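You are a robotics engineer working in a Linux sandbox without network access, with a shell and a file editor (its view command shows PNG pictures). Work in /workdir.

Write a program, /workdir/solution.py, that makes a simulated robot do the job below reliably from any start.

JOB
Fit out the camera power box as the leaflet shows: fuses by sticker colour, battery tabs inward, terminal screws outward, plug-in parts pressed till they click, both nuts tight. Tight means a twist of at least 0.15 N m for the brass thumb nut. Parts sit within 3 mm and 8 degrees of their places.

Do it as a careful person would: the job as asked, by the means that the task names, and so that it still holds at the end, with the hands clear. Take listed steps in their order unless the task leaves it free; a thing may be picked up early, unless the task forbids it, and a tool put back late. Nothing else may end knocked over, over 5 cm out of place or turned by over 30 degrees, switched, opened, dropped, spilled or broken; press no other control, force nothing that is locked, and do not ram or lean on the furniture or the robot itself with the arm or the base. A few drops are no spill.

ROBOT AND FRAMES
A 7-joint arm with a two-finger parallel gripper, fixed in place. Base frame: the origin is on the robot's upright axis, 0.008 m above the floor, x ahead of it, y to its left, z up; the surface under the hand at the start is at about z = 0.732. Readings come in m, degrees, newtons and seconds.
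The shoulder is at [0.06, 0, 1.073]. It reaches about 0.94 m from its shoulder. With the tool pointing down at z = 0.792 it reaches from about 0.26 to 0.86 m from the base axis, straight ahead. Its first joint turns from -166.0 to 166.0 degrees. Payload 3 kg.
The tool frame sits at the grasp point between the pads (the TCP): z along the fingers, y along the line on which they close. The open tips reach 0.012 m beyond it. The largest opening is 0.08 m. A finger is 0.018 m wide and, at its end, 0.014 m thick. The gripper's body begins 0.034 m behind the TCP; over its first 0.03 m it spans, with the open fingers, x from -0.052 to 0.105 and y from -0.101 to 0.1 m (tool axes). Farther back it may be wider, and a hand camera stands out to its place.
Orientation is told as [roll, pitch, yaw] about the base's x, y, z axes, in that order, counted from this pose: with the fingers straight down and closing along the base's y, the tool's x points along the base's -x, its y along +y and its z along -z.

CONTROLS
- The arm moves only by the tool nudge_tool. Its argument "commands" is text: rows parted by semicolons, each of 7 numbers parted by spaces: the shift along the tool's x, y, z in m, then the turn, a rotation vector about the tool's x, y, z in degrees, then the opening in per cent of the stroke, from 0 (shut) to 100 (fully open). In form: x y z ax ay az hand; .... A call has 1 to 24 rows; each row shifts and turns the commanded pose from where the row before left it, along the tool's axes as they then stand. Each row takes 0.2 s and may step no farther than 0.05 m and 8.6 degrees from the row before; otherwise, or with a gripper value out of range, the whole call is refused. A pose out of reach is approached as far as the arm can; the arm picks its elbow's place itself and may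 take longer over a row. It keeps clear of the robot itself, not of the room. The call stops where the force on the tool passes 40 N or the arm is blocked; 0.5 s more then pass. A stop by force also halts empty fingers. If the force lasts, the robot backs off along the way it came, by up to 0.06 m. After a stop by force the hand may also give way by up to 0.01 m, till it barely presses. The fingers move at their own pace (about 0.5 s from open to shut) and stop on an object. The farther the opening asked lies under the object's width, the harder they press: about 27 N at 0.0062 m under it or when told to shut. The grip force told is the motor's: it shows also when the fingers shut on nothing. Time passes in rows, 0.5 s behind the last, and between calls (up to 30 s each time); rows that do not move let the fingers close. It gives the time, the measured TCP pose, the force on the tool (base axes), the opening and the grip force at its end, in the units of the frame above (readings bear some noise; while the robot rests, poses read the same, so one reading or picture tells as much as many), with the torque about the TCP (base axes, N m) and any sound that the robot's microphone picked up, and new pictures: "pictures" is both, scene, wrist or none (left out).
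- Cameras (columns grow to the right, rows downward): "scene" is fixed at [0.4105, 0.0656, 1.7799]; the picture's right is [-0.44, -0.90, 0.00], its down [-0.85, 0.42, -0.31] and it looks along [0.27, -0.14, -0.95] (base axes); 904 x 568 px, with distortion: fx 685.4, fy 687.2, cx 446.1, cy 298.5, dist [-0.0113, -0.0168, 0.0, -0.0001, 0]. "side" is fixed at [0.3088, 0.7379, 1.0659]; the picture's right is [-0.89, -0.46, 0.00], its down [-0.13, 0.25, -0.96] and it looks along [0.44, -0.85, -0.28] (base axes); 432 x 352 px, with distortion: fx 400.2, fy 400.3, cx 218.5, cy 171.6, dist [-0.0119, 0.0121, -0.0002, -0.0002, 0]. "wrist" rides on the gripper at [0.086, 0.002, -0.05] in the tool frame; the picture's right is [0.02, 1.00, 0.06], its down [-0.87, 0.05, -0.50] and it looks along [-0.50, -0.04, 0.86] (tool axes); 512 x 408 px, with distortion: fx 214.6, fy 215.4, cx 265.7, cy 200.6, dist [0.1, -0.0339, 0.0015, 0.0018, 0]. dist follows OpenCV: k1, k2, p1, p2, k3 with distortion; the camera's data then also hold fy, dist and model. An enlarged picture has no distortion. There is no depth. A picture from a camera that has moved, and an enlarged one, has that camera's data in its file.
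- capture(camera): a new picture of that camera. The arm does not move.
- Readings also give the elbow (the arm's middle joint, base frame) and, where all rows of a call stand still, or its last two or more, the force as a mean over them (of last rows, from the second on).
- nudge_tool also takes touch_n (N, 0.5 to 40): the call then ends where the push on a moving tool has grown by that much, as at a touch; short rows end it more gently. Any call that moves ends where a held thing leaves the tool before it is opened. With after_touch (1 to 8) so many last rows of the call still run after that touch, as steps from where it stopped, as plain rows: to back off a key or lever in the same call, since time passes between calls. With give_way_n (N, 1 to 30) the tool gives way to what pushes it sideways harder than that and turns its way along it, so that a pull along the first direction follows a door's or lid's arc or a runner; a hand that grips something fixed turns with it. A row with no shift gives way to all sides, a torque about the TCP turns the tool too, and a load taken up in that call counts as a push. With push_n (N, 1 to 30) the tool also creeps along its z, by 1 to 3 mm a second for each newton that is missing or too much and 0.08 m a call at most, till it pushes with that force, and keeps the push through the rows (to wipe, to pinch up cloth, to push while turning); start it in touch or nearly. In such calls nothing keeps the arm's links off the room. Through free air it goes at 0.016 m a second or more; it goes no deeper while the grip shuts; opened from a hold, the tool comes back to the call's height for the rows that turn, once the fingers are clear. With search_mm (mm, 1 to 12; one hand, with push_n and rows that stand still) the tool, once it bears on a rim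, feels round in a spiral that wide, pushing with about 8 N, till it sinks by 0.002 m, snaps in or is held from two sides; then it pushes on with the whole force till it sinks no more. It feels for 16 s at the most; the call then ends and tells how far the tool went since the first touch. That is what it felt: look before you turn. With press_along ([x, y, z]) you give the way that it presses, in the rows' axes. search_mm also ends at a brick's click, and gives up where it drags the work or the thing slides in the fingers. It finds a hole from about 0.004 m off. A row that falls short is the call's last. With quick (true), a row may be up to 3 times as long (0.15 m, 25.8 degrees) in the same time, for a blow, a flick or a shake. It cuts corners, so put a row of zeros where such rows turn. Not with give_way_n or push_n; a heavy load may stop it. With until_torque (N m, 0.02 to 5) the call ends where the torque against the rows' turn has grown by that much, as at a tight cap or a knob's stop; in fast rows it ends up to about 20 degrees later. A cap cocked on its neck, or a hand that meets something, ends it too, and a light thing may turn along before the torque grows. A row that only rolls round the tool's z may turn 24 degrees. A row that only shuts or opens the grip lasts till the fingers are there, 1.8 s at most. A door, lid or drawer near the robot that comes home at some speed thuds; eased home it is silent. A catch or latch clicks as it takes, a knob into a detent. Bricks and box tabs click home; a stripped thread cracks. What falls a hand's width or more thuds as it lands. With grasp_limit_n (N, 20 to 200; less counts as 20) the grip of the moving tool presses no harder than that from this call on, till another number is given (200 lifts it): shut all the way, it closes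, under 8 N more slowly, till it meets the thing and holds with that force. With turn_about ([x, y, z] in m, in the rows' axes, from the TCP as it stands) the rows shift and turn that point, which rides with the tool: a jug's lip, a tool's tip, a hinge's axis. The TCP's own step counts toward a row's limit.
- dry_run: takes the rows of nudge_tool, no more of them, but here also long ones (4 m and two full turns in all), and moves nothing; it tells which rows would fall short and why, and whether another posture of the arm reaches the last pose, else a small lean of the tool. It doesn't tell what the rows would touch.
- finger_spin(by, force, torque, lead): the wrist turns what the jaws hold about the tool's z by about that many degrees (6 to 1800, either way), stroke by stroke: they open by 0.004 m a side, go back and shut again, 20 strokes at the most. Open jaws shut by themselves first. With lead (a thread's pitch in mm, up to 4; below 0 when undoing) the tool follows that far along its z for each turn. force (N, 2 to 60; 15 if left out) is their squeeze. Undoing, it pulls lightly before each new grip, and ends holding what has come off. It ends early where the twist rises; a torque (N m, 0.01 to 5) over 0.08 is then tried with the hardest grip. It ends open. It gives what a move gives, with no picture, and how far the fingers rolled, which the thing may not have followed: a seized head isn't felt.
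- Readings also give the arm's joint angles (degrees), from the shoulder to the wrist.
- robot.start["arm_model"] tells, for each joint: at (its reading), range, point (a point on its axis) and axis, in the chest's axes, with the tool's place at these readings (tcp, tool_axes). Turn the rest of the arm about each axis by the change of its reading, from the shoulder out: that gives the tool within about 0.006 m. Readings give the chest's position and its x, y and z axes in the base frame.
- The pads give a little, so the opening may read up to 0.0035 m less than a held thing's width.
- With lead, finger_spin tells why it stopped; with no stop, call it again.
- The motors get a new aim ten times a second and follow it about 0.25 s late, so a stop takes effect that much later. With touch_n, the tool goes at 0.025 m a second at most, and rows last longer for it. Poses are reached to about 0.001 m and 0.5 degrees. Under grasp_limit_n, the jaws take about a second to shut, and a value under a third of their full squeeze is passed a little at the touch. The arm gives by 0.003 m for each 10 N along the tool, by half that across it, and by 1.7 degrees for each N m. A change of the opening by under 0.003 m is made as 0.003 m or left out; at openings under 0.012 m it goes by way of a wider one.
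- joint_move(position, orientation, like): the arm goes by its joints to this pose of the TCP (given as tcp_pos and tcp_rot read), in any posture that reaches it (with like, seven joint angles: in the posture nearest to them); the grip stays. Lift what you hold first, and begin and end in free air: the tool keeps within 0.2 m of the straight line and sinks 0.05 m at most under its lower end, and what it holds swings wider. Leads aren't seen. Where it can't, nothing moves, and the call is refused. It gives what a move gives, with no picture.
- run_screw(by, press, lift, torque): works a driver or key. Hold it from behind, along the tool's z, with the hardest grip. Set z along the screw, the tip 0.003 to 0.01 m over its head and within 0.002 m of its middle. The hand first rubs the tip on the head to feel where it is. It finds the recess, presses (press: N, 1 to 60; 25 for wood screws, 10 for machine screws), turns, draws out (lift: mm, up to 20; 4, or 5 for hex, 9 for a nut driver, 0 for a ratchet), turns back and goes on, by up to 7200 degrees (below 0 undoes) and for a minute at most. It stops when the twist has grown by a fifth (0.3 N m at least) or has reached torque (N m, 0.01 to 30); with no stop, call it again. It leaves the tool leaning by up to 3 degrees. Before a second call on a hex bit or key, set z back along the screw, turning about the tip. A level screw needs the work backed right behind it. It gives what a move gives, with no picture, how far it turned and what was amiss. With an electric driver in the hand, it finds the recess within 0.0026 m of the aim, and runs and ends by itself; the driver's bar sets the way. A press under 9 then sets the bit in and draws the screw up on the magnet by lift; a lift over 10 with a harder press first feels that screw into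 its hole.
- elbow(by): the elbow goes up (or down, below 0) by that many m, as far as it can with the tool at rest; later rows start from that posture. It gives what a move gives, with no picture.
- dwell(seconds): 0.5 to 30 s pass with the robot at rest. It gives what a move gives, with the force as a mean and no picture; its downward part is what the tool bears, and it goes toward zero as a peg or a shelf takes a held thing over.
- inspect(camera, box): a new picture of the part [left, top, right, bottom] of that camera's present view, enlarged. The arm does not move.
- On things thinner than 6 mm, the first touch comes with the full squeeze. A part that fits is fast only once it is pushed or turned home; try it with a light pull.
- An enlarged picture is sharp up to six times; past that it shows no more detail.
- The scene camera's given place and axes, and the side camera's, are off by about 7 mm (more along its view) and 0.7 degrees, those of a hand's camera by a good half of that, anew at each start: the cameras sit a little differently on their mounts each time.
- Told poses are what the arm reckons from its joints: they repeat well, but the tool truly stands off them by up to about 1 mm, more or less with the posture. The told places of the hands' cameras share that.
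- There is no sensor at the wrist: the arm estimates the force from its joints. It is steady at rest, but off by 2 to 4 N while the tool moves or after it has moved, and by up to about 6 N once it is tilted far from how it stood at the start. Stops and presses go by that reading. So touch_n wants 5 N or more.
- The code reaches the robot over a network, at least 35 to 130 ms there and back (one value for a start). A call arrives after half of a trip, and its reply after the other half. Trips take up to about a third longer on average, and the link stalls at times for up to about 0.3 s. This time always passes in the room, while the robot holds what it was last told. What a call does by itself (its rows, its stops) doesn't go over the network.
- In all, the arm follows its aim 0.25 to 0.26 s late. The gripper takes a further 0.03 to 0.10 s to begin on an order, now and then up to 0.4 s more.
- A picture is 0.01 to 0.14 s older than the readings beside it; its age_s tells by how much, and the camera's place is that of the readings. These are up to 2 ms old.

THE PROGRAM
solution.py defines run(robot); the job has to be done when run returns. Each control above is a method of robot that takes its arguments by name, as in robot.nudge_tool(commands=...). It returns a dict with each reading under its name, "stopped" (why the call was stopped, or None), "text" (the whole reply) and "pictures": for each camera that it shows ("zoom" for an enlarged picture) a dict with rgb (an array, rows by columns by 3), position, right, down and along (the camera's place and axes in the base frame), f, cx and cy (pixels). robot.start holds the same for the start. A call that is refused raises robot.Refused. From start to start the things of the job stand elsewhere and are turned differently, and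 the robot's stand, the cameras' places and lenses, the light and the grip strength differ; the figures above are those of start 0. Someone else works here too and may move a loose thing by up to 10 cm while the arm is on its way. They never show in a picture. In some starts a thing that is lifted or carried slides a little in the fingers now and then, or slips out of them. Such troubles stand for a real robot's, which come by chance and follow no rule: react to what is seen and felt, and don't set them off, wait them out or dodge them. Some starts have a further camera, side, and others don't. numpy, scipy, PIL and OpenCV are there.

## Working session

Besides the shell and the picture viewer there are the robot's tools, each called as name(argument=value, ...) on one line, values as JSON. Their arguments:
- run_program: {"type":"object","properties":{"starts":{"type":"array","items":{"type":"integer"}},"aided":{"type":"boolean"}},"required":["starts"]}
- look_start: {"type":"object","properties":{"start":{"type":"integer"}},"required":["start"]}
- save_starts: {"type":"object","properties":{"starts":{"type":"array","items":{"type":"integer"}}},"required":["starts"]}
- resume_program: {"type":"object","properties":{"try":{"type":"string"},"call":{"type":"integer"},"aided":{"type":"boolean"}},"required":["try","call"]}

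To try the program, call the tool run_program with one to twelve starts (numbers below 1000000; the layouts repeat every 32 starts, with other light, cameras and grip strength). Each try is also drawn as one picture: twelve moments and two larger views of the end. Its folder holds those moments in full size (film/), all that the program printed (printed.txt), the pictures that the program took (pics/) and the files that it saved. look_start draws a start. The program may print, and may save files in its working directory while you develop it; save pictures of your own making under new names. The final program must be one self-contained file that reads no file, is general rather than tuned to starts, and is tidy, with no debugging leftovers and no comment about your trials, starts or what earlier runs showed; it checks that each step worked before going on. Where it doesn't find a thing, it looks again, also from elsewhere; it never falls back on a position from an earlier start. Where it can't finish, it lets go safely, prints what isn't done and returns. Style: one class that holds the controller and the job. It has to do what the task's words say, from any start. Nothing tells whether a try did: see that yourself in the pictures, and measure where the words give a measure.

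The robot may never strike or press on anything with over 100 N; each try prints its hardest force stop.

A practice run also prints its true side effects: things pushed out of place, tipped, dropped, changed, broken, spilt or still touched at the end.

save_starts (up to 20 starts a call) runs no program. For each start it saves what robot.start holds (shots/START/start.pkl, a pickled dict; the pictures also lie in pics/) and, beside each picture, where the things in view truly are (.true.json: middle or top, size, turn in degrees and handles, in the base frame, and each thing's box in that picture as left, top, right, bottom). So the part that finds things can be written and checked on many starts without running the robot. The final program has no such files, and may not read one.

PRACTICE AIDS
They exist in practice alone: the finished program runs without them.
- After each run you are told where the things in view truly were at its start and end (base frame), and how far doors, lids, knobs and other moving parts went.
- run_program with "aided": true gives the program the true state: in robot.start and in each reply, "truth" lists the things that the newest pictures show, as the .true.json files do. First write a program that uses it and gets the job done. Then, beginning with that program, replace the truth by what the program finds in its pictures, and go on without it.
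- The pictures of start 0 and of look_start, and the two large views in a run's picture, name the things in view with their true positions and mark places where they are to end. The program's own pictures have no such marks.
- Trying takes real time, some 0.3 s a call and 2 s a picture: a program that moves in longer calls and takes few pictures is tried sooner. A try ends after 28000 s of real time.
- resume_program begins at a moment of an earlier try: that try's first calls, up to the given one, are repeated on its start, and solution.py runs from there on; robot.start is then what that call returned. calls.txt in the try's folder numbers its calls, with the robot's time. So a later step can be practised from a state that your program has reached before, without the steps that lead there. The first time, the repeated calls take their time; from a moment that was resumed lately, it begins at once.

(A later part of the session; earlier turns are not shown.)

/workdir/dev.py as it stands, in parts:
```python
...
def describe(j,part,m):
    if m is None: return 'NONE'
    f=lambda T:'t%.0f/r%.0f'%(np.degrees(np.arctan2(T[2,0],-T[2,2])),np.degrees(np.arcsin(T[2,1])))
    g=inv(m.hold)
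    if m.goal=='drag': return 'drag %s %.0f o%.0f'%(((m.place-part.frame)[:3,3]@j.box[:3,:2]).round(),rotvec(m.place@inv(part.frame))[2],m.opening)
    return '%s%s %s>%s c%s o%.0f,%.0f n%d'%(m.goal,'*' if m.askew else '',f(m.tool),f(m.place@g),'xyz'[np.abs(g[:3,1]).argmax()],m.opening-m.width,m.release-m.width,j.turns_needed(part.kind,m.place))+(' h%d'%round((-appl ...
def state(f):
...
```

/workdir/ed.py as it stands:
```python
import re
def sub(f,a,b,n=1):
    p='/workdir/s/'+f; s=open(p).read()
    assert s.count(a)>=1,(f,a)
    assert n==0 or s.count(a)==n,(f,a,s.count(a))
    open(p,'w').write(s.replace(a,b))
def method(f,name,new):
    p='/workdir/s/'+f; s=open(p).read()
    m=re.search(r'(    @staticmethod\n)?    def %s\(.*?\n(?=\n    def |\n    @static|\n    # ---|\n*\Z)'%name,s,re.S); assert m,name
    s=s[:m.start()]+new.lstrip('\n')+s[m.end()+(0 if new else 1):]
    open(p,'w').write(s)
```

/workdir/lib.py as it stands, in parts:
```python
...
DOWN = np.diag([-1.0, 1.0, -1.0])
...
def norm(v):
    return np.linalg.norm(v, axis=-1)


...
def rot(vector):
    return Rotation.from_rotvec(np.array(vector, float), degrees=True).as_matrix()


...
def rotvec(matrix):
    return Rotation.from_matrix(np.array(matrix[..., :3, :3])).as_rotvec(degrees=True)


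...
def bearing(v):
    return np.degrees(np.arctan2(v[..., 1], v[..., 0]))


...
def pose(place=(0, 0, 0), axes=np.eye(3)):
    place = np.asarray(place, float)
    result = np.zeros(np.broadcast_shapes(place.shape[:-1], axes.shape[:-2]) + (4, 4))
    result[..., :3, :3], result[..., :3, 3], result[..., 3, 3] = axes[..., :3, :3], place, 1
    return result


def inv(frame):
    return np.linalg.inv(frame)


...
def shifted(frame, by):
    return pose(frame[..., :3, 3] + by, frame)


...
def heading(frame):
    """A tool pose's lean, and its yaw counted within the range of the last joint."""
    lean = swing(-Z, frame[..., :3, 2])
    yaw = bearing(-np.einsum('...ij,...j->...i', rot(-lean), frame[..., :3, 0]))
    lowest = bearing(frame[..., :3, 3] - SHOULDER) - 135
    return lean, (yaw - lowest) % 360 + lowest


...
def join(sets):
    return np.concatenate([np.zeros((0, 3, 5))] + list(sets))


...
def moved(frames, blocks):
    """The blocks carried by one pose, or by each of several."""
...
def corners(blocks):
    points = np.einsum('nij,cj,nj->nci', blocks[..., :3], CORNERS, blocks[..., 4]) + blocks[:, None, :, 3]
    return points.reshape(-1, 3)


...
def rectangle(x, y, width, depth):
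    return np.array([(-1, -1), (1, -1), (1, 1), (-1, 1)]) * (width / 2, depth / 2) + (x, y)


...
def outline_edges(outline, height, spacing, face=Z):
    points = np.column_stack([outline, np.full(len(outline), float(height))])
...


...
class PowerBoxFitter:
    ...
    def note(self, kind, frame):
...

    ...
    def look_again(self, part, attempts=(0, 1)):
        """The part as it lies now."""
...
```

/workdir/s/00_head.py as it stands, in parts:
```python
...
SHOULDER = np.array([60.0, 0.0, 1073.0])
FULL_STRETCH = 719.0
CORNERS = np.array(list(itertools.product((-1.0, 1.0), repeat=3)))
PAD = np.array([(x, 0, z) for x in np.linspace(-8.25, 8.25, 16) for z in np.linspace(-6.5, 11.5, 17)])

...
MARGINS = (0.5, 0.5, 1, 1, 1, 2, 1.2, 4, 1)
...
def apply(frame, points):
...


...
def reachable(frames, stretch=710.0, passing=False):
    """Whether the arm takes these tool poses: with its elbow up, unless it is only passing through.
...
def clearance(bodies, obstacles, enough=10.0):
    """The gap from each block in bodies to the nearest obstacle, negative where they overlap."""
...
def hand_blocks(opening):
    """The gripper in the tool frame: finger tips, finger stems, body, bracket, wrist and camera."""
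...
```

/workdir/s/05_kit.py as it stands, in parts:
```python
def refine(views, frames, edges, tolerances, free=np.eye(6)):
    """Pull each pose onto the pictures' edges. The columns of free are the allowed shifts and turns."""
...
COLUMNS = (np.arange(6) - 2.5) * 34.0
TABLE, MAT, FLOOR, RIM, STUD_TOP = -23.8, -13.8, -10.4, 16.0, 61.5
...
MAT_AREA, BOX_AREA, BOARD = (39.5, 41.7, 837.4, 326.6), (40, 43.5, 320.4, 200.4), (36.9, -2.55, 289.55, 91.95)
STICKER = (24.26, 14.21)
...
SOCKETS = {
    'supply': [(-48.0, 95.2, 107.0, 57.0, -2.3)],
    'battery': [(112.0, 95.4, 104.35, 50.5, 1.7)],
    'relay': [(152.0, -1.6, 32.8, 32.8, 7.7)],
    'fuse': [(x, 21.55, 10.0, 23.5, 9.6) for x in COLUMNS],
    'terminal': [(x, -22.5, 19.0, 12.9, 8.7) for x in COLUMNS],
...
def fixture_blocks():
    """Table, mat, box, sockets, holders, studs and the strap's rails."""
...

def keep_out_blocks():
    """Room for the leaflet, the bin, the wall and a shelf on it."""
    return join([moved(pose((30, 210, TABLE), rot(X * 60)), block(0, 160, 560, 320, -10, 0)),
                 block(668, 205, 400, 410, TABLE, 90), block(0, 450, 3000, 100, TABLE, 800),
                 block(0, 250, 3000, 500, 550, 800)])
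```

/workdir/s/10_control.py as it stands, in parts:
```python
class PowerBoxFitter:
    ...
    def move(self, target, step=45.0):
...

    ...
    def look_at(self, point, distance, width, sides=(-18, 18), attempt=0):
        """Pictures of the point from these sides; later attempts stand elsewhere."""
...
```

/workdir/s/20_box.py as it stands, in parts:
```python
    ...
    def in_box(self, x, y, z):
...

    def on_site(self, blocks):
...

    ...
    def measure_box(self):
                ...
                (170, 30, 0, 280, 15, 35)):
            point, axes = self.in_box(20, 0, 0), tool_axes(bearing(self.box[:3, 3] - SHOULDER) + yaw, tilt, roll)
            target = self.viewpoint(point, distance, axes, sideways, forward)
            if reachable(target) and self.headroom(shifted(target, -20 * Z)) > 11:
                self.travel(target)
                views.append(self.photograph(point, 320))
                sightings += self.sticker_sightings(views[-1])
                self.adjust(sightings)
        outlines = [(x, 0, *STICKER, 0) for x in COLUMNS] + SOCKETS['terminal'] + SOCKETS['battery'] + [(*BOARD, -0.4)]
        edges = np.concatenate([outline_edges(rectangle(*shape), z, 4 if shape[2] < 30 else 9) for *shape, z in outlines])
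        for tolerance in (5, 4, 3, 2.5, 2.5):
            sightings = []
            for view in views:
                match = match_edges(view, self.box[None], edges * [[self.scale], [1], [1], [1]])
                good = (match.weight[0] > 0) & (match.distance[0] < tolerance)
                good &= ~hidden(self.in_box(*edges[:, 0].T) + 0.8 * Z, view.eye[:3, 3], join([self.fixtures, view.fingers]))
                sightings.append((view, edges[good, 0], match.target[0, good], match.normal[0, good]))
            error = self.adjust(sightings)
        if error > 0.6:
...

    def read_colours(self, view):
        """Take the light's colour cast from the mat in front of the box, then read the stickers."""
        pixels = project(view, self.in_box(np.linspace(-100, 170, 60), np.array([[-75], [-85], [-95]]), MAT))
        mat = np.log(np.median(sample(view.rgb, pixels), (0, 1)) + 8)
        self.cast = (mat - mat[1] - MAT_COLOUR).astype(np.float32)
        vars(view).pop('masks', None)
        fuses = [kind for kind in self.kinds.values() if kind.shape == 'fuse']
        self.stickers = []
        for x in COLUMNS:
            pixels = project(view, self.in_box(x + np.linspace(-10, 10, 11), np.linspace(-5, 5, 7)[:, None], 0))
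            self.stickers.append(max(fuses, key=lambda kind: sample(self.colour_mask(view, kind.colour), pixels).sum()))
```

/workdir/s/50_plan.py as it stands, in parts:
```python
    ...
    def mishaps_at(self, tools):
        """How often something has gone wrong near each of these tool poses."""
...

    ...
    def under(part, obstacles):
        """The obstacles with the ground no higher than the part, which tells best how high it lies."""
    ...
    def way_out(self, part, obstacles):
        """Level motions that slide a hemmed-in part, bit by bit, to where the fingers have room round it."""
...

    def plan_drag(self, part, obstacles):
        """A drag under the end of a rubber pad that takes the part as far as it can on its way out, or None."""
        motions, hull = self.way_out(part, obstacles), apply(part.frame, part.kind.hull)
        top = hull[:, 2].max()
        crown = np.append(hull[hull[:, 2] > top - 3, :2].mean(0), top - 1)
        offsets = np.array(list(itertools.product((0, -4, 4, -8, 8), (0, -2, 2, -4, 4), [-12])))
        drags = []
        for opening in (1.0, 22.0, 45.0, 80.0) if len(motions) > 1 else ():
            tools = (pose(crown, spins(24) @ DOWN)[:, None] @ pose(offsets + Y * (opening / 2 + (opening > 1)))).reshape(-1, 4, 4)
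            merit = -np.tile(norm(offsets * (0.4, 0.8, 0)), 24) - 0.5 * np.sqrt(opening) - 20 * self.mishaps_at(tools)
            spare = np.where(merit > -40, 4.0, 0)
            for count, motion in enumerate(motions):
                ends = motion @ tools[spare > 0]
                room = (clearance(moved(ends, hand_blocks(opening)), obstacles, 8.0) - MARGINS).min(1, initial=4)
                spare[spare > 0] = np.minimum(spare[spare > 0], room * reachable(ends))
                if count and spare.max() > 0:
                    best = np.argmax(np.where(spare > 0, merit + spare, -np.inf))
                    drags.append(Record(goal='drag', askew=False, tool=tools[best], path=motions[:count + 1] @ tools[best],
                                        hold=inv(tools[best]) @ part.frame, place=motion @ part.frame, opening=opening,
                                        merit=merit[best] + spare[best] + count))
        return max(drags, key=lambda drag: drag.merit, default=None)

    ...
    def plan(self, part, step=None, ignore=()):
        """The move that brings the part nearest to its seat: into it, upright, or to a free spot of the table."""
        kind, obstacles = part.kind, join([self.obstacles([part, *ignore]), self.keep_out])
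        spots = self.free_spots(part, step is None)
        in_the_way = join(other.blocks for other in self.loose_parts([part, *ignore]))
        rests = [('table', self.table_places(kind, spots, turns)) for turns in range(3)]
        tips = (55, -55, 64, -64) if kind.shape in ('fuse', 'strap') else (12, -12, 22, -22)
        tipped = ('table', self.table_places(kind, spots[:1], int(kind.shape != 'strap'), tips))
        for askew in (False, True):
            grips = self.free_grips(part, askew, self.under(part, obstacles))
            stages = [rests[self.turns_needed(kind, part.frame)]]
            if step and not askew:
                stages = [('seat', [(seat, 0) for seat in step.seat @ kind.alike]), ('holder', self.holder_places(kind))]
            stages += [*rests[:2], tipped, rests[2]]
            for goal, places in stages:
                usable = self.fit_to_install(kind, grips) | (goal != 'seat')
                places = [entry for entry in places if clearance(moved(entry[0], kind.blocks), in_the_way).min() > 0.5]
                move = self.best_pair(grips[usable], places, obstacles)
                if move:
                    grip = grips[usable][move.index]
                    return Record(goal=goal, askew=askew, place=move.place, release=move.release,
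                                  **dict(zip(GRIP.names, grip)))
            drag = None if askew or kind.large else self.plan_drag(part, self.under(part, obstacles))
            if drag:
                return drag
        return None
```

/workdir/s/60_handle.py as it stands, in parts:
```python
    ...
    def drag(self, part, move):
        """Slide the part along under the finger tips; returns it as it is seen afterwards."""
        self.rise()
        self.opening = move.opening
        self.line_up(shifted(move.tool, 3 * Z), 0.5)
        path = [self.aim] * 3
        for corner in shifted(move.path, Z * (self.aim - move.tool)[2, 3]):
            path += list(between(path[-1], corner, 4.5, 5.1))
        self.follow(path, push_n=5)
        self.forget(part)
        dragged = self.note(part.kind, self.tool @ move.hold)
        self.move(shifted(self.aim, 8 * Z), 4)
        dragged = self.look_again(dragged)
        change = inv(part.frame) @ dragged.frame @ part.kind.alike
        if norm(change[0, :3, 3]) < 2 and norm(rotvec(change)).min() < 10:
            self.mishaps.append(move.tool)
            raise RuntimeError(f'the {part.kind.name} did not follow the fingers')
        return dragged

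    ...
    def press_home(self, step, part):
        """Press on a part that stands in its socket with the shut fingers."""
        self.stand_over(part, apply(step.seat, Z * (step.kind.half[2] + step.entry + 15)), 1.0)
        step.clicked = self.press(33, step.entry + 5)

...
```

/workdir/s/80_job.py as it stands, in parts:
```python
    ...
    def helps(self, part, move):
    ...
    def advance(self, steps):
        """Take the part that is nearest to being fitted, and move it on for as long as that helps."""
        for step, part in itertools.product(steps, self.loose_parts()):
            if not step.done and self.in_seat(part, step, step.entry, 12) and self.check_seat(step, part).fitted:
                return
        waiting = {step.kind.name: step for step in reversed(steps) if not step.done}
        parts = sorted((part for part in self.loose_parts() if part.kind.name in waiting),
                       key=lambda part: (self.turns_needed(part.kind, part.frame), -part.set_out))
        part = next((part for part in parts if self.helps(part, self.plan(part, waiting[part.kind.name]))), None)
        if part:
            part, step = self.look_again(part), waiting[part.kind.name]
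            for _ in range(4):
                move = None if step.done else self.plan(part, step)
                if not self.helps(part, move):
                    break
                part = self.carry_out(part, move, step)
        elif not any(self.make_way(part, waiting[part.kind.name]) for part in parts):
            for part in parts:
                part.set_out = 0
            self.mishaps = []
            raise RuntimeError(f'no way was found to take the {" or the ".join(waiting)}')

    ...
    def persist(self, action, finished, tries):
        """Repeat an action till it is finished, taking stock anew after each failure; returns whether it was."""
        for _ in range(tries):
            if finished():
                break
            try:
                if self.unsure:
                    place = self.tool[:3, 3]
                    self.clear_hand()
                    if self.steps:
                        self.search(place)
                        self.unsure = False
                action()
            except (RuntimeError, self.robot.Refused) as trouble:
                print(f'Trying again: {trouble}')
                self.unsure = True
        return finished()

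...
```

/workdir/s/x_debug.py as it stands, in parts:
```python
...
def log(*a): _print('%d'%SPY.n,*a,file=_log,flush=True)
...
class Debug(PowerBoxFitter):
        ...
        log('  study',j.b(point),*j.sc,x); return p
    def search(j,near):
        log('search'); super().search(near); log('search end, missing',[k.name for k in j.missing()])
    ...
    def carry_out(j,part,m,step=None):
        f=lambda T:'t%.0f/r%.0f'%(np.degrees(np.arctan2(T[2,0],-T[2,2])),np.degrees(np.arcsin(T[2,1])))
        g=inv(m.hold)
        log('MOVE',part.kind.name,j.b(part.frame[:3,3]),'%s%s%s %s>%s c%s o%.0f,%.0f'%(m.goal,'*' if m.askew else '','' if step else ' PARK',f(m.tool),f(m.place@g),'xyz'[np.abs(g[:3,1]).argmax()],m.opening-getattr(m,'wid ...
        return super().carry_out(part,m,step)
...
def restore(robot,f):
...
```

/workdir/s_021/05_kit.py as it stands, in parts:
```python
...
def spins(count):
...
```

```bash
cd /workdir && cat > e1.py <<'EOF'
from ed import *
sub('05_kit.py','''def keep_out_blocks():''','''def board_edges():
    """The outlines by which the box is placed: stickers, terminal sockets, battery tray and board."""
    outlines = [(x, 0, *STICKER, 0) for x in COLUMNS] + SOCKETS['terminal'] + SOCKETS['battery'] + [(*BOARD, -0.4)]
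    return np.concatenate([outline_edges(rectangle(*shape), z, 4 if shape[2] < 30 else 9) for *shape, z in outlines])


def keep_out_blocks():''')
sub('20_box.py','''        outlines = [(x, 0, *STICKER, 0) for x in COLUMNS] + SOCKETS['terminal'] + SOCKETS['battery'] + [(*BOARD, -0.4)]
        edges = np.concatenate([outline_edges(rectangle(*shape), z, 4 if shape[2] < 30 else 9) for *shape, z in outlines])
''','''        edges = board_edges()
''')
sub('20_box.py','''    def read_colours(self, view):''','''    def track_box(self):
        """See whether the mat has slid on the table, and if so carry along all that is known to be on it."""
        views, edges = self.look_at(self.in_box(20, 0, 0), 220, 320), board_edges() * [[self.scale], [1], [1], [1]]
        if not views:
            return
        frames = self.box @ pose(list(itertools.product(range(-15, 16, 5), range(-15, 16, 5), [0])))
        frames = refine(views, frames, edges, (12, 8, 5, 3, 2, 2), np.eye(6)[:, [0, 1, 5]])
        frames = np.array([self.box, *frames])
        scores = edge_support(views, frames, edges, tolerance=2.5)
        if scores[0] < 0.8 * scores.max():
            motion = frames[scores.argmax()] @ inv(self.box)
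            self.box = motion @ self.box
            self.fixtures = self.on_site(fixture_blocks())
            for step in self.steps:
                step.seat = motion @ step.seat
            for part in self.parts:
                if corners(part.blocks)[:, 2].min() > self.in_box(0, 0, MAT - 4)[2]:
                    part.frame, part.blocks = motion @ part.frame, moved(motion, part.blocks)

    def read_colours(self, view):''')
sub('60_handle.py','''        dragged = self.note(part.kind, self.tool @ move.hold)
        self.move(shifted(self.aim, 8 * Z), 4)
        dragged = self.look_again(dragged)
''','''        dragged = self.note(part.kind, self.tool @ move.hold)
        self.move(shifted(self.aim, 8 * Z), 4)
        self.track_box()
        dragged = self.look_again(dragged)
''')
sub('60_handle.py','push_n=5)','push_n=4)')
sub('80_job.py','''                        self.search(place)
''','''                        self.track_box()
                        self.search(place)
''')
sub('x_debug.py','''    def search(j,near):''','''    def track_box(j):
        global edge_support
        b=j.box; e0=edge_support
        def es(views,frames,*a,**k):
            s=e0(views,frames,*a,**k); d=inv(b)@frames[s.argmax()]; log('  BOX',d[:2,3].round(2).tolist(),rotvec(d)[2].round(2),'%.2f %.2f'%(s[0],s.max())); return s
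        edge_support=es
        try: super().track_box()
        finally: edge_support=e0
        if j.box is not b: log('  BOX MOVED')
    def search(j,near):''')
EOF
python e1.py
cat > s/x_t.py <<'EOF'
def run(robot):
    j=restore(robot,'/workdir/runs/025_start12/0144_state.pkl')
    def drag(p,d,turn,op,off,yaw,n,roll):
        top=corners(p.blocks)[:,2].max(); c=p.frame[:3,3]
        T=pose(np.r_[c[:2],top-1],rot(Z*(bearing(p.frame[:3,0])+yaw))@spins(2)@DOWN@rot(X*roll))@pose((off[0],off[1]+op/2+(op>1),-12))
        T=T[np.abs(heading(T)[1]-20).argmin()]
        f0=Debug.follow; N=n; j.follow=lambda path,**o: f0(j,path,**(dict(o,push_n=N) if 'push_n' in o else o))
        n=6; M=np.array([pose(c+j.box[:3,:3]@(*d,0)*i/n,rot(Z*turn*i/n))@pose(-c) for i in range(n+1)])
        log('DRAG',d,turn,op,off,yaw,N,roll)
        try: return j.drag(p,Record(tool=T,path=M@T,hold=inv(T)@p.frame,opening=op))
        except RuntimeError as e: log('!!',e); return j.parts[-1]
    try:
        j.track_box()
        p=j.look_again(min((p for p in j.parts if p.kind.shape=='fuse'),key=lambda p:norm(p.frame[:2,3]-(711,216))))
        for a in (((20,0),0,1.,(0,0),0,4,0),((-20,0),30,1.,(0,0),0,4,0),((15,0),0,22.,(0,0),0,4,0),((-15,0),0,45.,(0,0),0,4,0),((20,0),0,1.,(0,0),0,14,0),((-20,0),0,1.,(0,0),0,4,0)): p=drag(p,*a)
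        j.persist(lambda: j.advance(j.groups[0]), lambda: j.steps[0].done, 2)
    except Exception: log(traceback.format_exc())
EOF
./mk s/x_t.py
```

```text
1766 solution.py
```

resume_program(try="025_start12", call=144)

```text
start 12: the program ran to its end; ended at 424 s after 119 calls; force stops 0; side effects: none; picture: runs/033_start12/film.png
truly, at the start (base frame, m): stand-by battery middle [0.726, -0.437, 0.777], turned -106.0 degrees; battery strap middle [0.659, -0.42, 0.763], turned -90.0 degrees; orange fuse middle [0.669, 0.18, 0.762], turned -90.0 degrees; terminal block middle [0.566, 0.21, 0.758], turned 164.0 degrees; purple fuse middle [0.65, 0.267, 0.753], turned -108.0 degrees; terminal block middle [0.535, 0.142, 0.758], turned 84.0 degrees; red fuse middle [0.67, 0.106, 0.762], turned -90.0 degrees; terminal block middle [0.643, 0.149, 0.758], turned -19.0 degrees; red fuse middle [0.67, 0.069, 0.762], turned -90.0 degrees; terminal block middle [0.546, 0.106, 0.758], turned 116.0 degrees; orange fuse middle [0.711, 0.216, 0.753], turned 150.0 degrees; terminal block middle [0.5, 0.175, 0.748], turned 69.0 degrees; purple fuse middle [0.703, 0.114, 0.753], turned -111.0 degrees; terminal block middle [0.605, 0.276, 0.758], turned 42.0 degrees; relay middle [0.617, -0.332, 0.765], turned -74.0 degrees; supply module middle [0.784, 0.154, 0.766], turned -2.0 degrees
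truly, at the end (base frame, m): stand-by battery middle [0.726, -0.437, 0.776], turned -106.0 degrees; battery strap middle [0.659, -0.42, 0.762], turned -90.0 degrees; orange fuse middle [0.669, 0.18, 0.761], turned -90.0 degrees; terminal block middle [0.566, 0.21, 0.758], turned 164.0 degrees; purple fuse middle [0.65, 0.267, 0.753], turned -108.0 degrees; terminal block middle [0.535, 0.142, 0.758], turned 84.0 degrees; red fuse middle [0.669, 0.106, 0.761], turned -90.0 degrees; terminal block middle [0.643, 0.149, 0.758], turned -19.0 degrees; red fuse middle [0.67, 0.069, 0.761], turned -90.0 degrees; terminal block middle [0.546, 0.106, 0.758], turned 116.0 degrees; orange fuse middle [0.704, 0.22, 0.753], turned 175.0 degrees; terminal block middle [0.5, 0.175, 0.748], turned 69.0 degrees; purple fuse middle [0.703, 0.114, 0.753], turned -111.0 degrees; terminal block middle [0.605, 0.276, 0.758], turned 42.0 degrees; relay middle [0.617, -0.332, 0.764], turned -74.0 degrees; supply module middle [0.743, -0.042, 0.77], turned -89.0 degrees
```

```bash
cd /workdir && cat runs/033_start12/log.txt | cut -c1-170
```

```text
148   BOX [-0.15, 0.04] -0.01 0.83 0.83
152   study [-306.   69.  -12.] orange fuse 0.83 up [0.0, -1.0, 0.0] moved [ 0.1 -0.2  0.4] 0
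152 DRAG (20, 0) 0 1.0 (0, 0) 0 4 0
160   BOX [-0.13, 0.04] 0.01 0.84 0.84
164   study [-285.   69.  -10.] orange fuse 0.81 up [-0.0, 1.0, 0.0] moved [-11.3  -2.8  -1.8] 1
164 DRAG (-20, 0) 30 1.0 (0, 0) 0 4 0
173   BOX [-0.27, 0.13] 0.02 0.83 0.84
177   study [-315.   66.  -10.] orange fuse 0.84 up [0.0, 1.0, -0.0] moved [ 2.1 -0.6 -1.6] 4
177 DRAG (15, 0) 0 22.0 (0, 0) 0 4 0
185   BOX [-0.03, 0.13] 0.01 0.84 0.84
189   study [-299.   66.   -8.] orange fuse 0.81 up [-0.0, 1.0, 0.0] moved [-13.9  -0.1  -4.1] 0
189 !! the orange fuse did not follow the fingers
189 DRAG (-15, 0) 0 45.0 (0, 0) 0 4 0
197   BOX [-0.16, -0.08] 0.01 0.83 0.83
201   study [-327.   65.  -10.] orange fuse 0.80 up [-0.0, 1.0, 0.0] moved [12.8 -0.2 -1.8] 0
201 !! the orange fuse did not follow the fingers
201 DRAG (20, 0) 0 1.0 (0, 0) 0 14 0
212   BOX [-0.21, 0.0] 0.01 0.84 0.84
216   study [-301.   67.  -10.] orange fuse 0.84 up [0.0, -1.0, 0.0] moved [ 4.9 -1.9 -1.8] 1
216 DRAG (-20, 0) 0 1.0 (0, 0) 0 4 0
224   BOX [-0.09, -0.04] 0.02 0.84 0.85
228   study [-315.   66.  -10.] orange fuse 0.81 up [-0.0, 1.0, -0.0] moved [ 4.6 -3.6 -1.7] 2
232   study [-244.  138.    1.] supply 0.70 up [-0.0, 0.0, 1.0] moved [-0.3  0.2 -0.5] 0
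232 MOVE supply [-244.  139.    0.] seat t0/r0>t-0/r-0 cy o8,5 [-48.  95.   4.] t=370
243     >> the tool went since the first touch: [0.0003, 0.0, -0.0005]
243     >> stopped in row 4: it sank and bears again, or is held from two sides; the commanded pose is now the measured one
243   plug_in True False calls 6 [0.4 0.5 6. ] [ 1.9 -0.8 -1.1]
249   study [-48.  96.  10.] supply 0.71 up [0.0, -0.0, 1.0] moved [-0.4 -0.   0.7] 1
249   PRESS_HOME
258     >> heard: snap
259   press 6.6:2/1 6.6:5/2 6.3:10/4 5.4:13/5 4.9:14/3 1.7:13/2 1.6:2/1
263   study [-48.  96.  11.] supply 0.70 up [-0.0, -0.0, 1.0] moved [-0.   0.7 -6.3] 0
263   DONE supply [0.  1.  0.4] 0.2
```

```bash
cd /workdir && cat m1.py && cat > e2.py <<'EOF'
from ed import *
sub('60_handle.py','push_n=4)','push_n=6)')
method('50_plan.py','plan_drag','''
    def plan_drag(self, part, obstacles):
        """A drag under the ends of the shut pads that takes the part as far as it can on its way out, or None."""
        motions, hull = self.way_out(part, obstacles), apply(part.frame, part.kind.hull)
        top = hull[:, 2].max()
        crown = np.append(hull[hull[:, 2] > top - 3, :2].mean(0), top - 1)
        offsets = np.array(list(itertools.product((0, -4, 4, -8, 8), (0, -2, 2, -4, 4, -6, 6), [-12])))
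        tools = (pose(crown, spins(24) @ DOWN)[:, None] @ pose(offsets)).reshape(-1, 4, 4)
        merit = -np.tile(norm(offsets * (0.4, 0.8, 0)), 24) - 20 * self.mishaps_at(tools)
        spare, drags = np.where(merit > -40, 4.0, 0), []
        for count, motion in enumerate(motions):
            ends = motion @ tools[spare > 0]
            room = (clearance(moved(ends, hand_blocks(SHUT)), obstacles, 8.0) - MARGINS).min(1, initial=4)
            spare[spare > 0] = np.minimum(spare[spare > 0], room * reachable(ends))
            if count and spare.max() > 0:
                best = np.argmax(np.where(spare > 0, merit + spare, -np.inf))
                tool = tools[best]
                drags.append(Record(goal='drag', tool=tool, path=motions[:count + 1] @ tool, hold=inv(tool) @ part.frame,
                                    place=motion @ part.frame, opening=SHUT, merit=merit[best] + spare[best] + count))
        return max(drags, key=lambda drag: drag.merit, default=None)
''')
sub('00_head.py','FULL_STRETCH = 719.0\n','FULL_STRETCH = 719.0\nSHUT = 1.0\n')
sub('60_handle.py','step.entry + 15)), 1.0)','step.entry + 15)), SHUT)')
sub('x_debug.py',"'*' if m.askew","'*' if getattr(m,'askew',0)")
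EOF
(time python m1.py 40 fuse:holders) > a.txt 2>&1; tail -8 a.txt
```

```text
from dev import *
# Monte Carlo: drop a part at random, settle it, and run the planner to the seat
def settle(j,kind,xy,rng,obs):
    F=pose(j.in_box(*xy,90),Rotation.random(random_state=rng.integers(1e9)).as_matrix())
    if rng.random()<.6: F=levelled(F)
    near=obs[clearance(obs,moved(pose(j.in_box(*xy,0)),block(0,0,1,1,-50,100)),150.)<30+kind.half.max()*1.5]
    gap=lambda Fs:clearance(moved(Fs,kind.blocks),near,1.).min(1)
    Fs=shifted(F,-np.arange(0,130,.3)[:,None]*Z); F=Fs[np.argmax(gap(Fs)<0)-1]
    for it in range(60):
        s=(1.5 if it<45 else .4)*rng.random((150,1)); k=50/kind.half.max()
        Fs=pose(F[:3,3]+rng.normal(size=(150,3))*s*(.6,.6,1)-Z*s*.3,rot(rng.normal(size=(150,3))*s*k)@F[:3,:3])
        z=np.where(gap(Fs)>0,Fs[:,2,3]+.15*norm((Fs-F)[:,:2,3]),1e9)
        if z.min()<F[2,3]: F=Fs[z.argmin()]
    return flat(F,kind) if angle(upmost(F),Z)<4 else F
def flat(F,kind):
    G=levelled(F)
    if kind.shape=='fuse' and abs(F[2,1])>.3: G=pose(F[:3,3],rot(swing(F[:3,1]*np.sign(F[2,1]),Z))@F[:3,:3])
    return shifted(G,Z*(apply(F,kind.hull)[:,2].min()-apply(G,kind.hull)[:,2].min()))
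def trial(seed,shape,where):
    rng=np.random.default_rng(seed); fs=[f for f in sorted(glob.glob('runs/021_*/*_end.pkl'))]
    j,D=state(fs[seed%len(fs)]); j.parts=[]
    i=rng.choice([i for i,s in enumerate(j.steps) if s.kind.shape==shape]); st=j.steps[i]; kind=st.kind
    for k,s in enumerate(j.steps):
        s.done=k<i
        if s.done: j.note(s.kind,s.seat).fitted=True
    sx,sy,_=apply(inv(j.box),st.seat[:3,3])/j.scale
    xy={'table':(rng.uniform(-400,450),rng.uniform(-260,-70)),'left':(rng.uniform(-400,-125),rng.uniform(-100,80)),'box':(sx+rng.normal()*15,rng.uniform(-50,sy+10))}[where]
    p=j.note(kind,settle(j,kind,xy,rng,j.obstacles())); out=[]
    head='%d %s up%s'%(seed,(apply(inv(j.box),p.frame[:3,3])/j.scale).round(),p.frame[2,:3].round(1))
    for n in range(9):
        m=j.plan(p,st); out.append(describe(j,p,m))
        if m is None or m.goal=='seat': break
        j.forget(p); p=j.note(kind,flat(m.place,kind) if m.goal=='table' or m.goal=='drag' and len(m.path)>5 else m.place)
    return bool(m and m.goal=='seat'),head,out,j,p,st
if __name__=='__main__':
    for a in sys.argv[2:]:
        shape,where=a.split(':'); R=[]; t=time.time()
        for seed in range(int(sys.argv[1])):
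            ok,head,out,*_=trial(seed,shape,where); R.append((ok,len(out),sum('drag' in o for o in out),sum('*' in o for o in out)))
            if not ok and sum(not r[0] for r in R)<9: print('  ',head,out[:2],len(out))
        print(a,np.mean(R,0),'%.0fs'%(time.time()-t),flush=True)
  File "/workdir/m1.py", line 27, in trial
    xy={'table':(rng.uniform(-400,450),rng.uniform(-260,-70)),'left':(rng.uniform(-400,-125),rng.uniform(-100,80)),'box':(sx+rng.normal()*15,rng.uniform(-50,sy+10))}[where]
       ~~~~~~~~~~~~~~~~~~~~~~~~~~~~~~~~~~~~~~~~~~~~~~~~~~~~~~~~~~~~~~~~~~~~~~~~~~~~~~~~~~~~~~~~~~~~~~~~~~~~~~~~~~~~~~~~~~~~~~~~~~~~~~~~~~~~~~~~~~~~~~~~~~~~~~~~~~~~~~^^^^^^^
KeyError: 'holders'

real	0m0.765s
user	0m0.808s
sys	0m0.066s
```

```bash
cd /workdir && python m1.py 40 fuse:left fuse:box 2>&1 | cut -c1-200; python e2.py; sed -i "s/'\*' if m.askew else '',f(m.tool)/'*' if m.askew else '',f(m.tool)/" dev.py; python m1.py 40 fuse:left fuse:box 2>&1 | cut -c1-200
```

```text
   16 [-297.    7.   -7.] up[-0.5  0.9  0.1] ['drag [  5. -12.] 60 o1', 'NONE'] 2
fuse:left [0.97 2.9  0.2  0.03] 70s
   19 [-5. 12.  7.] up[ 0.6 -0.8  0.1] ['drag [  5. -13.] 15 o22', 'drag [ 2. -2.] 0 o1'] 3
fuse:box [0.97 3.65 0.8  0.  ] 106s
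   16 [-297.    7.   -7.] up[-0.5  0.9  0.1] ['drag [  5. -12.] 60 o1', 'NONE'] 2
fuse:left [0.97 2.92 0.23 0.03] 54s
   6 [-20.   2.   7.] up[-0.6 -0.8  0.1] ['drag [-69.  -5.] -0 o1', 'NONE'] 2
   11 [-93. -44.   2.] up[ 0. -1. -0.] ['drag [-4. -0.] 0 o1', 'NONE'] 2
   22 [29. 20.  7.] up[ 0.6 -0.8  0.1] ['NONE'] 1
   32 [64. 35.  6.] up[ 0.  -0.8 -0.6] ['NONE'] 1
fuse:box [0.9  3.45 0.75 0.03] 103s
```

```bash
cd /workdir && cat > e3.py <<'EOF'
from ed import *
method('50_plan.py','plan_drag','''
    def plan_drag(self, part, obstacles, openings):
        """A drag under the end of a rubber pad that takes the part as far as it can on its way out, or None."""
        motions, hull = self.way_out(part, obstacles), apply(part.frame, part.kind.hull)
        top = hull[:, 2].max()
        crown = pose(np.append(hull[hull[:, 2] > top - 3, :2].mean(0), top - 1), spins(24) @ DOWN)
        offsets = np.array(list(itertools.product((0, -4, 4, -8, 8), (0, -2, 2, -4, 4, -6, 6), [-12])))
        drags = []
        for opening in openings:
            tools = (crown[:, None] @ pose(offsets + Y * (opening / 2 + (opening > SHUT)))).reshape(-1, 4, 4)
            merit = -np.tile(norm(offsets * (0.4, 0.8, 0)), 24) - 0.5 * np.sqrt(opening) - 20 * self.mishaps_at(tools)
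            spare = np.where(merit > -40, 4.0, 0)
            for count, motion in enumerate(motions):
                ends = motion @ tools[spare > 0]
                room = (clearance(moved(ends, hand_blocks(opening)), obstacles, 8.0) - MARGINS).min(1, initial=4)
                spare[spare > 0] = np.minimum(spare[spare > 0], room * reachable(ends))
                if count and spare.max() > 0:
                    best = np.argmax(np.where(spare > 0, merit + spare, -np.inf))
                    drags.append(Record(goal='drag', tool=tools[best], path=motions[:count + 1] @ tools[best],
                                        hold=inv(tools[best]) @ part.frame, place=motion @ part.frame, opening=opening,
                                        merit=merit[best] + spare[best] + count))
        return max(drags, key=lambda drag: drag.merit, default=None)
''')
sub('50_plan.py','''        for askew in (False, True):
''','''        for askew, openings in ((False, [SHUT]), (True, [22.0, 45.0, 80.0])):
''')
sub('50_plan.py','None if askew or kind.large else self.plan_drag(part, self.under(part, obstacles))','None if kind.large else self.plan_drag(part, self.under(part, obstacles), openings)')
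EOF
python e3.py; python m1.py 40 fuse:box terminal:box 2>&1 | cut -c1-200
cat > s/x_t.py <<'EOF'
def run(robot):
    j=restore(robot,'/workdir/runs/025_start12/0144_state.pkl')
    try:
        b=j.box
        for d,a in (((9,-6,0),1),((-14,3,0),-2),((1.0,0,0),0),((0,0,0),.5),((0,12,0),0)):
            j.box=b@pose(d,rot(Z*a)); j.track_box(); e=inv(b)@j.box; log(d,a,e[:3,3].round(2).tolist(),rotvec(e)[2].round(2))
    except Exception: log(traceback.format_exc())
EOF
./mk s/x_t.py
```

```text
   11 [-93. -44.   2.] up[ 0. -1. -0.] ['drag [-4. -0.] 0 o1', 'drag [-4.  4.] 75 o22'] 9
fuse:box [0.97 3.85 0.97 0.03] 109s
terminal:box [1.   2.98 0.15 0.  ] 58s
1757 solution.py
```

resume_program(try="025_start12", call=144)

```text
start 12: the program ran to its end; ended at 238 s after 20 calls; force stops 0; side effects: none; picture: runs/034_start12/film.png
truly, at the start (base frame, m): stand-by battery middle [0.726, -0.437, 0.777], turned -106.0 degrees; battery strap middle [0.659, -0.42, 0.763], turned -90.0 degrees; orange fuse middle [0.669, 0.18, 0.762], turned -90.0 degrees; terminal block middle [0.566, 0.21, 0.758], turned 164.0 degrees; purple fuse middle [0.65, 0.267, 0.753], turned -108.0 degrees; terminal block middle [0.535, 0.142, 0.758], turned 84.0 degrees; red fuse middle [0.67, 0.106, 0.762], turned -90.0 degrees; terminal block middle [0.643, 0.149, 0.758], turned -19.0 degrees; red fuse middle [0.67, 0.069, 0.762], turned -90.0 degrees; terminal block middle [0.546, 0.106, 0.758], turned 116.0 degrees; orange fuse middle [0.711, 0.216, 0.753], turned 150.0 degrees; terminal block middle [0.5, 0.175, 0.748], turned 69.0 degrees; purple fuse middle [0.703, 0.114, 0.753], turned -111.0 degrees; terminal block middle [0.605, 0.276, 0.758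], turned 42.0 degrees; relay middle [0.617, -0.332, 0.765], turned -74.0 degrees; supply module middle [0.784, 0.154, 0.766], turned -2.0 degrees
truly, at the end (base frame, m): stand-by battery middle [0.726, -0.437, 0.777], turned -106.0 degrees; battery strap middle [0.659, -0.42, 0.763], turned -90.0 degrees; orange fuse middle [0.669, 0.18, 0.762], turned -90.0 degrees; terminal block middle [0.566, 0.21, 0.758], turned 164.0 degrees; purple fuse middle [0.65, 0.267, 0.753], turned -108.0 degrees; terminal block middle [0.535, 0.142, 0.758], turned 84.0 degrees; red fuse middle [0.67, 0.106, 0.762], turned -90.0 degrees; terminal block middle [0.643, 0.149, 0.758], turned -19.0 degrees; red fuse middle [0.67, 0.069, 0.762], turned -90.0 degrees; terminal block middle [0.546, 0.106, 0.758], turned 116.0 degrees; orange fuse middle [0.711, 0.216, 0.753], turned 150.0 degrees; terminal block middle [0.5, 0.175, 0.748], turned 69.0 degrees; purple fuse middle [0.703, 0.114, 0.753], turned -111.0 degrees; terminal block middle [0.605, 0.276, 0.758], turned 42.0 degrees; relay middle [0.617, -0.332, 0.765], turned -74.0 degrees; supply module middle [0.784, 0.154, 0.766], turned -2.0 degrees
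```

```bash
cd /workdir && cat runs/034_start12/log.txt | cut -c1-170
```

```text
148   BOX [-9.05, 6.17] -0.99 0.17 0.83
148   BOX MOVED
148 (9, -6, 0) 1 [-0.16, 0.01, 0.0] 0.01
152   BOX [13.83, -2.6] 1.99 0.18 0.84
152   BOX MOVED
152 (-14, 3, 0) -2 [-0.27, -0.08, 0.0] -0.01
156   BOX [-1.1, 0.04] 0.02 0.71 0.83
156 (1.0, 0, 0) 0 [1.0, 0.0, 0.0] -0.0
160   BOX [-0.13, 0.02] -0.5 0.75 0.84
160 (0, 0, 0) 0.5 [0.0, 0.0, 0.0] 0.5
164   BOX [-0.28, -11.86] 0.0 0.14 0.79
164   BOX MOVED
164 (0, 12, 0) 0 [-0.28, 0.14, 0.0] 0.0
```

```bash
cd /workdir && cat > e4.py <<'EOF'
from ed import *
sub('80_job.py','''        part = next((part for part in parts if self.helps(''','''        if not parts:
            raise RuntimeError(f'no {" or ".join(waiting)} was found')
        part = next((part for part in parts if self.helps(''')
EOF
python e4.py; ./mk
```

```text
1752 solution.py
```

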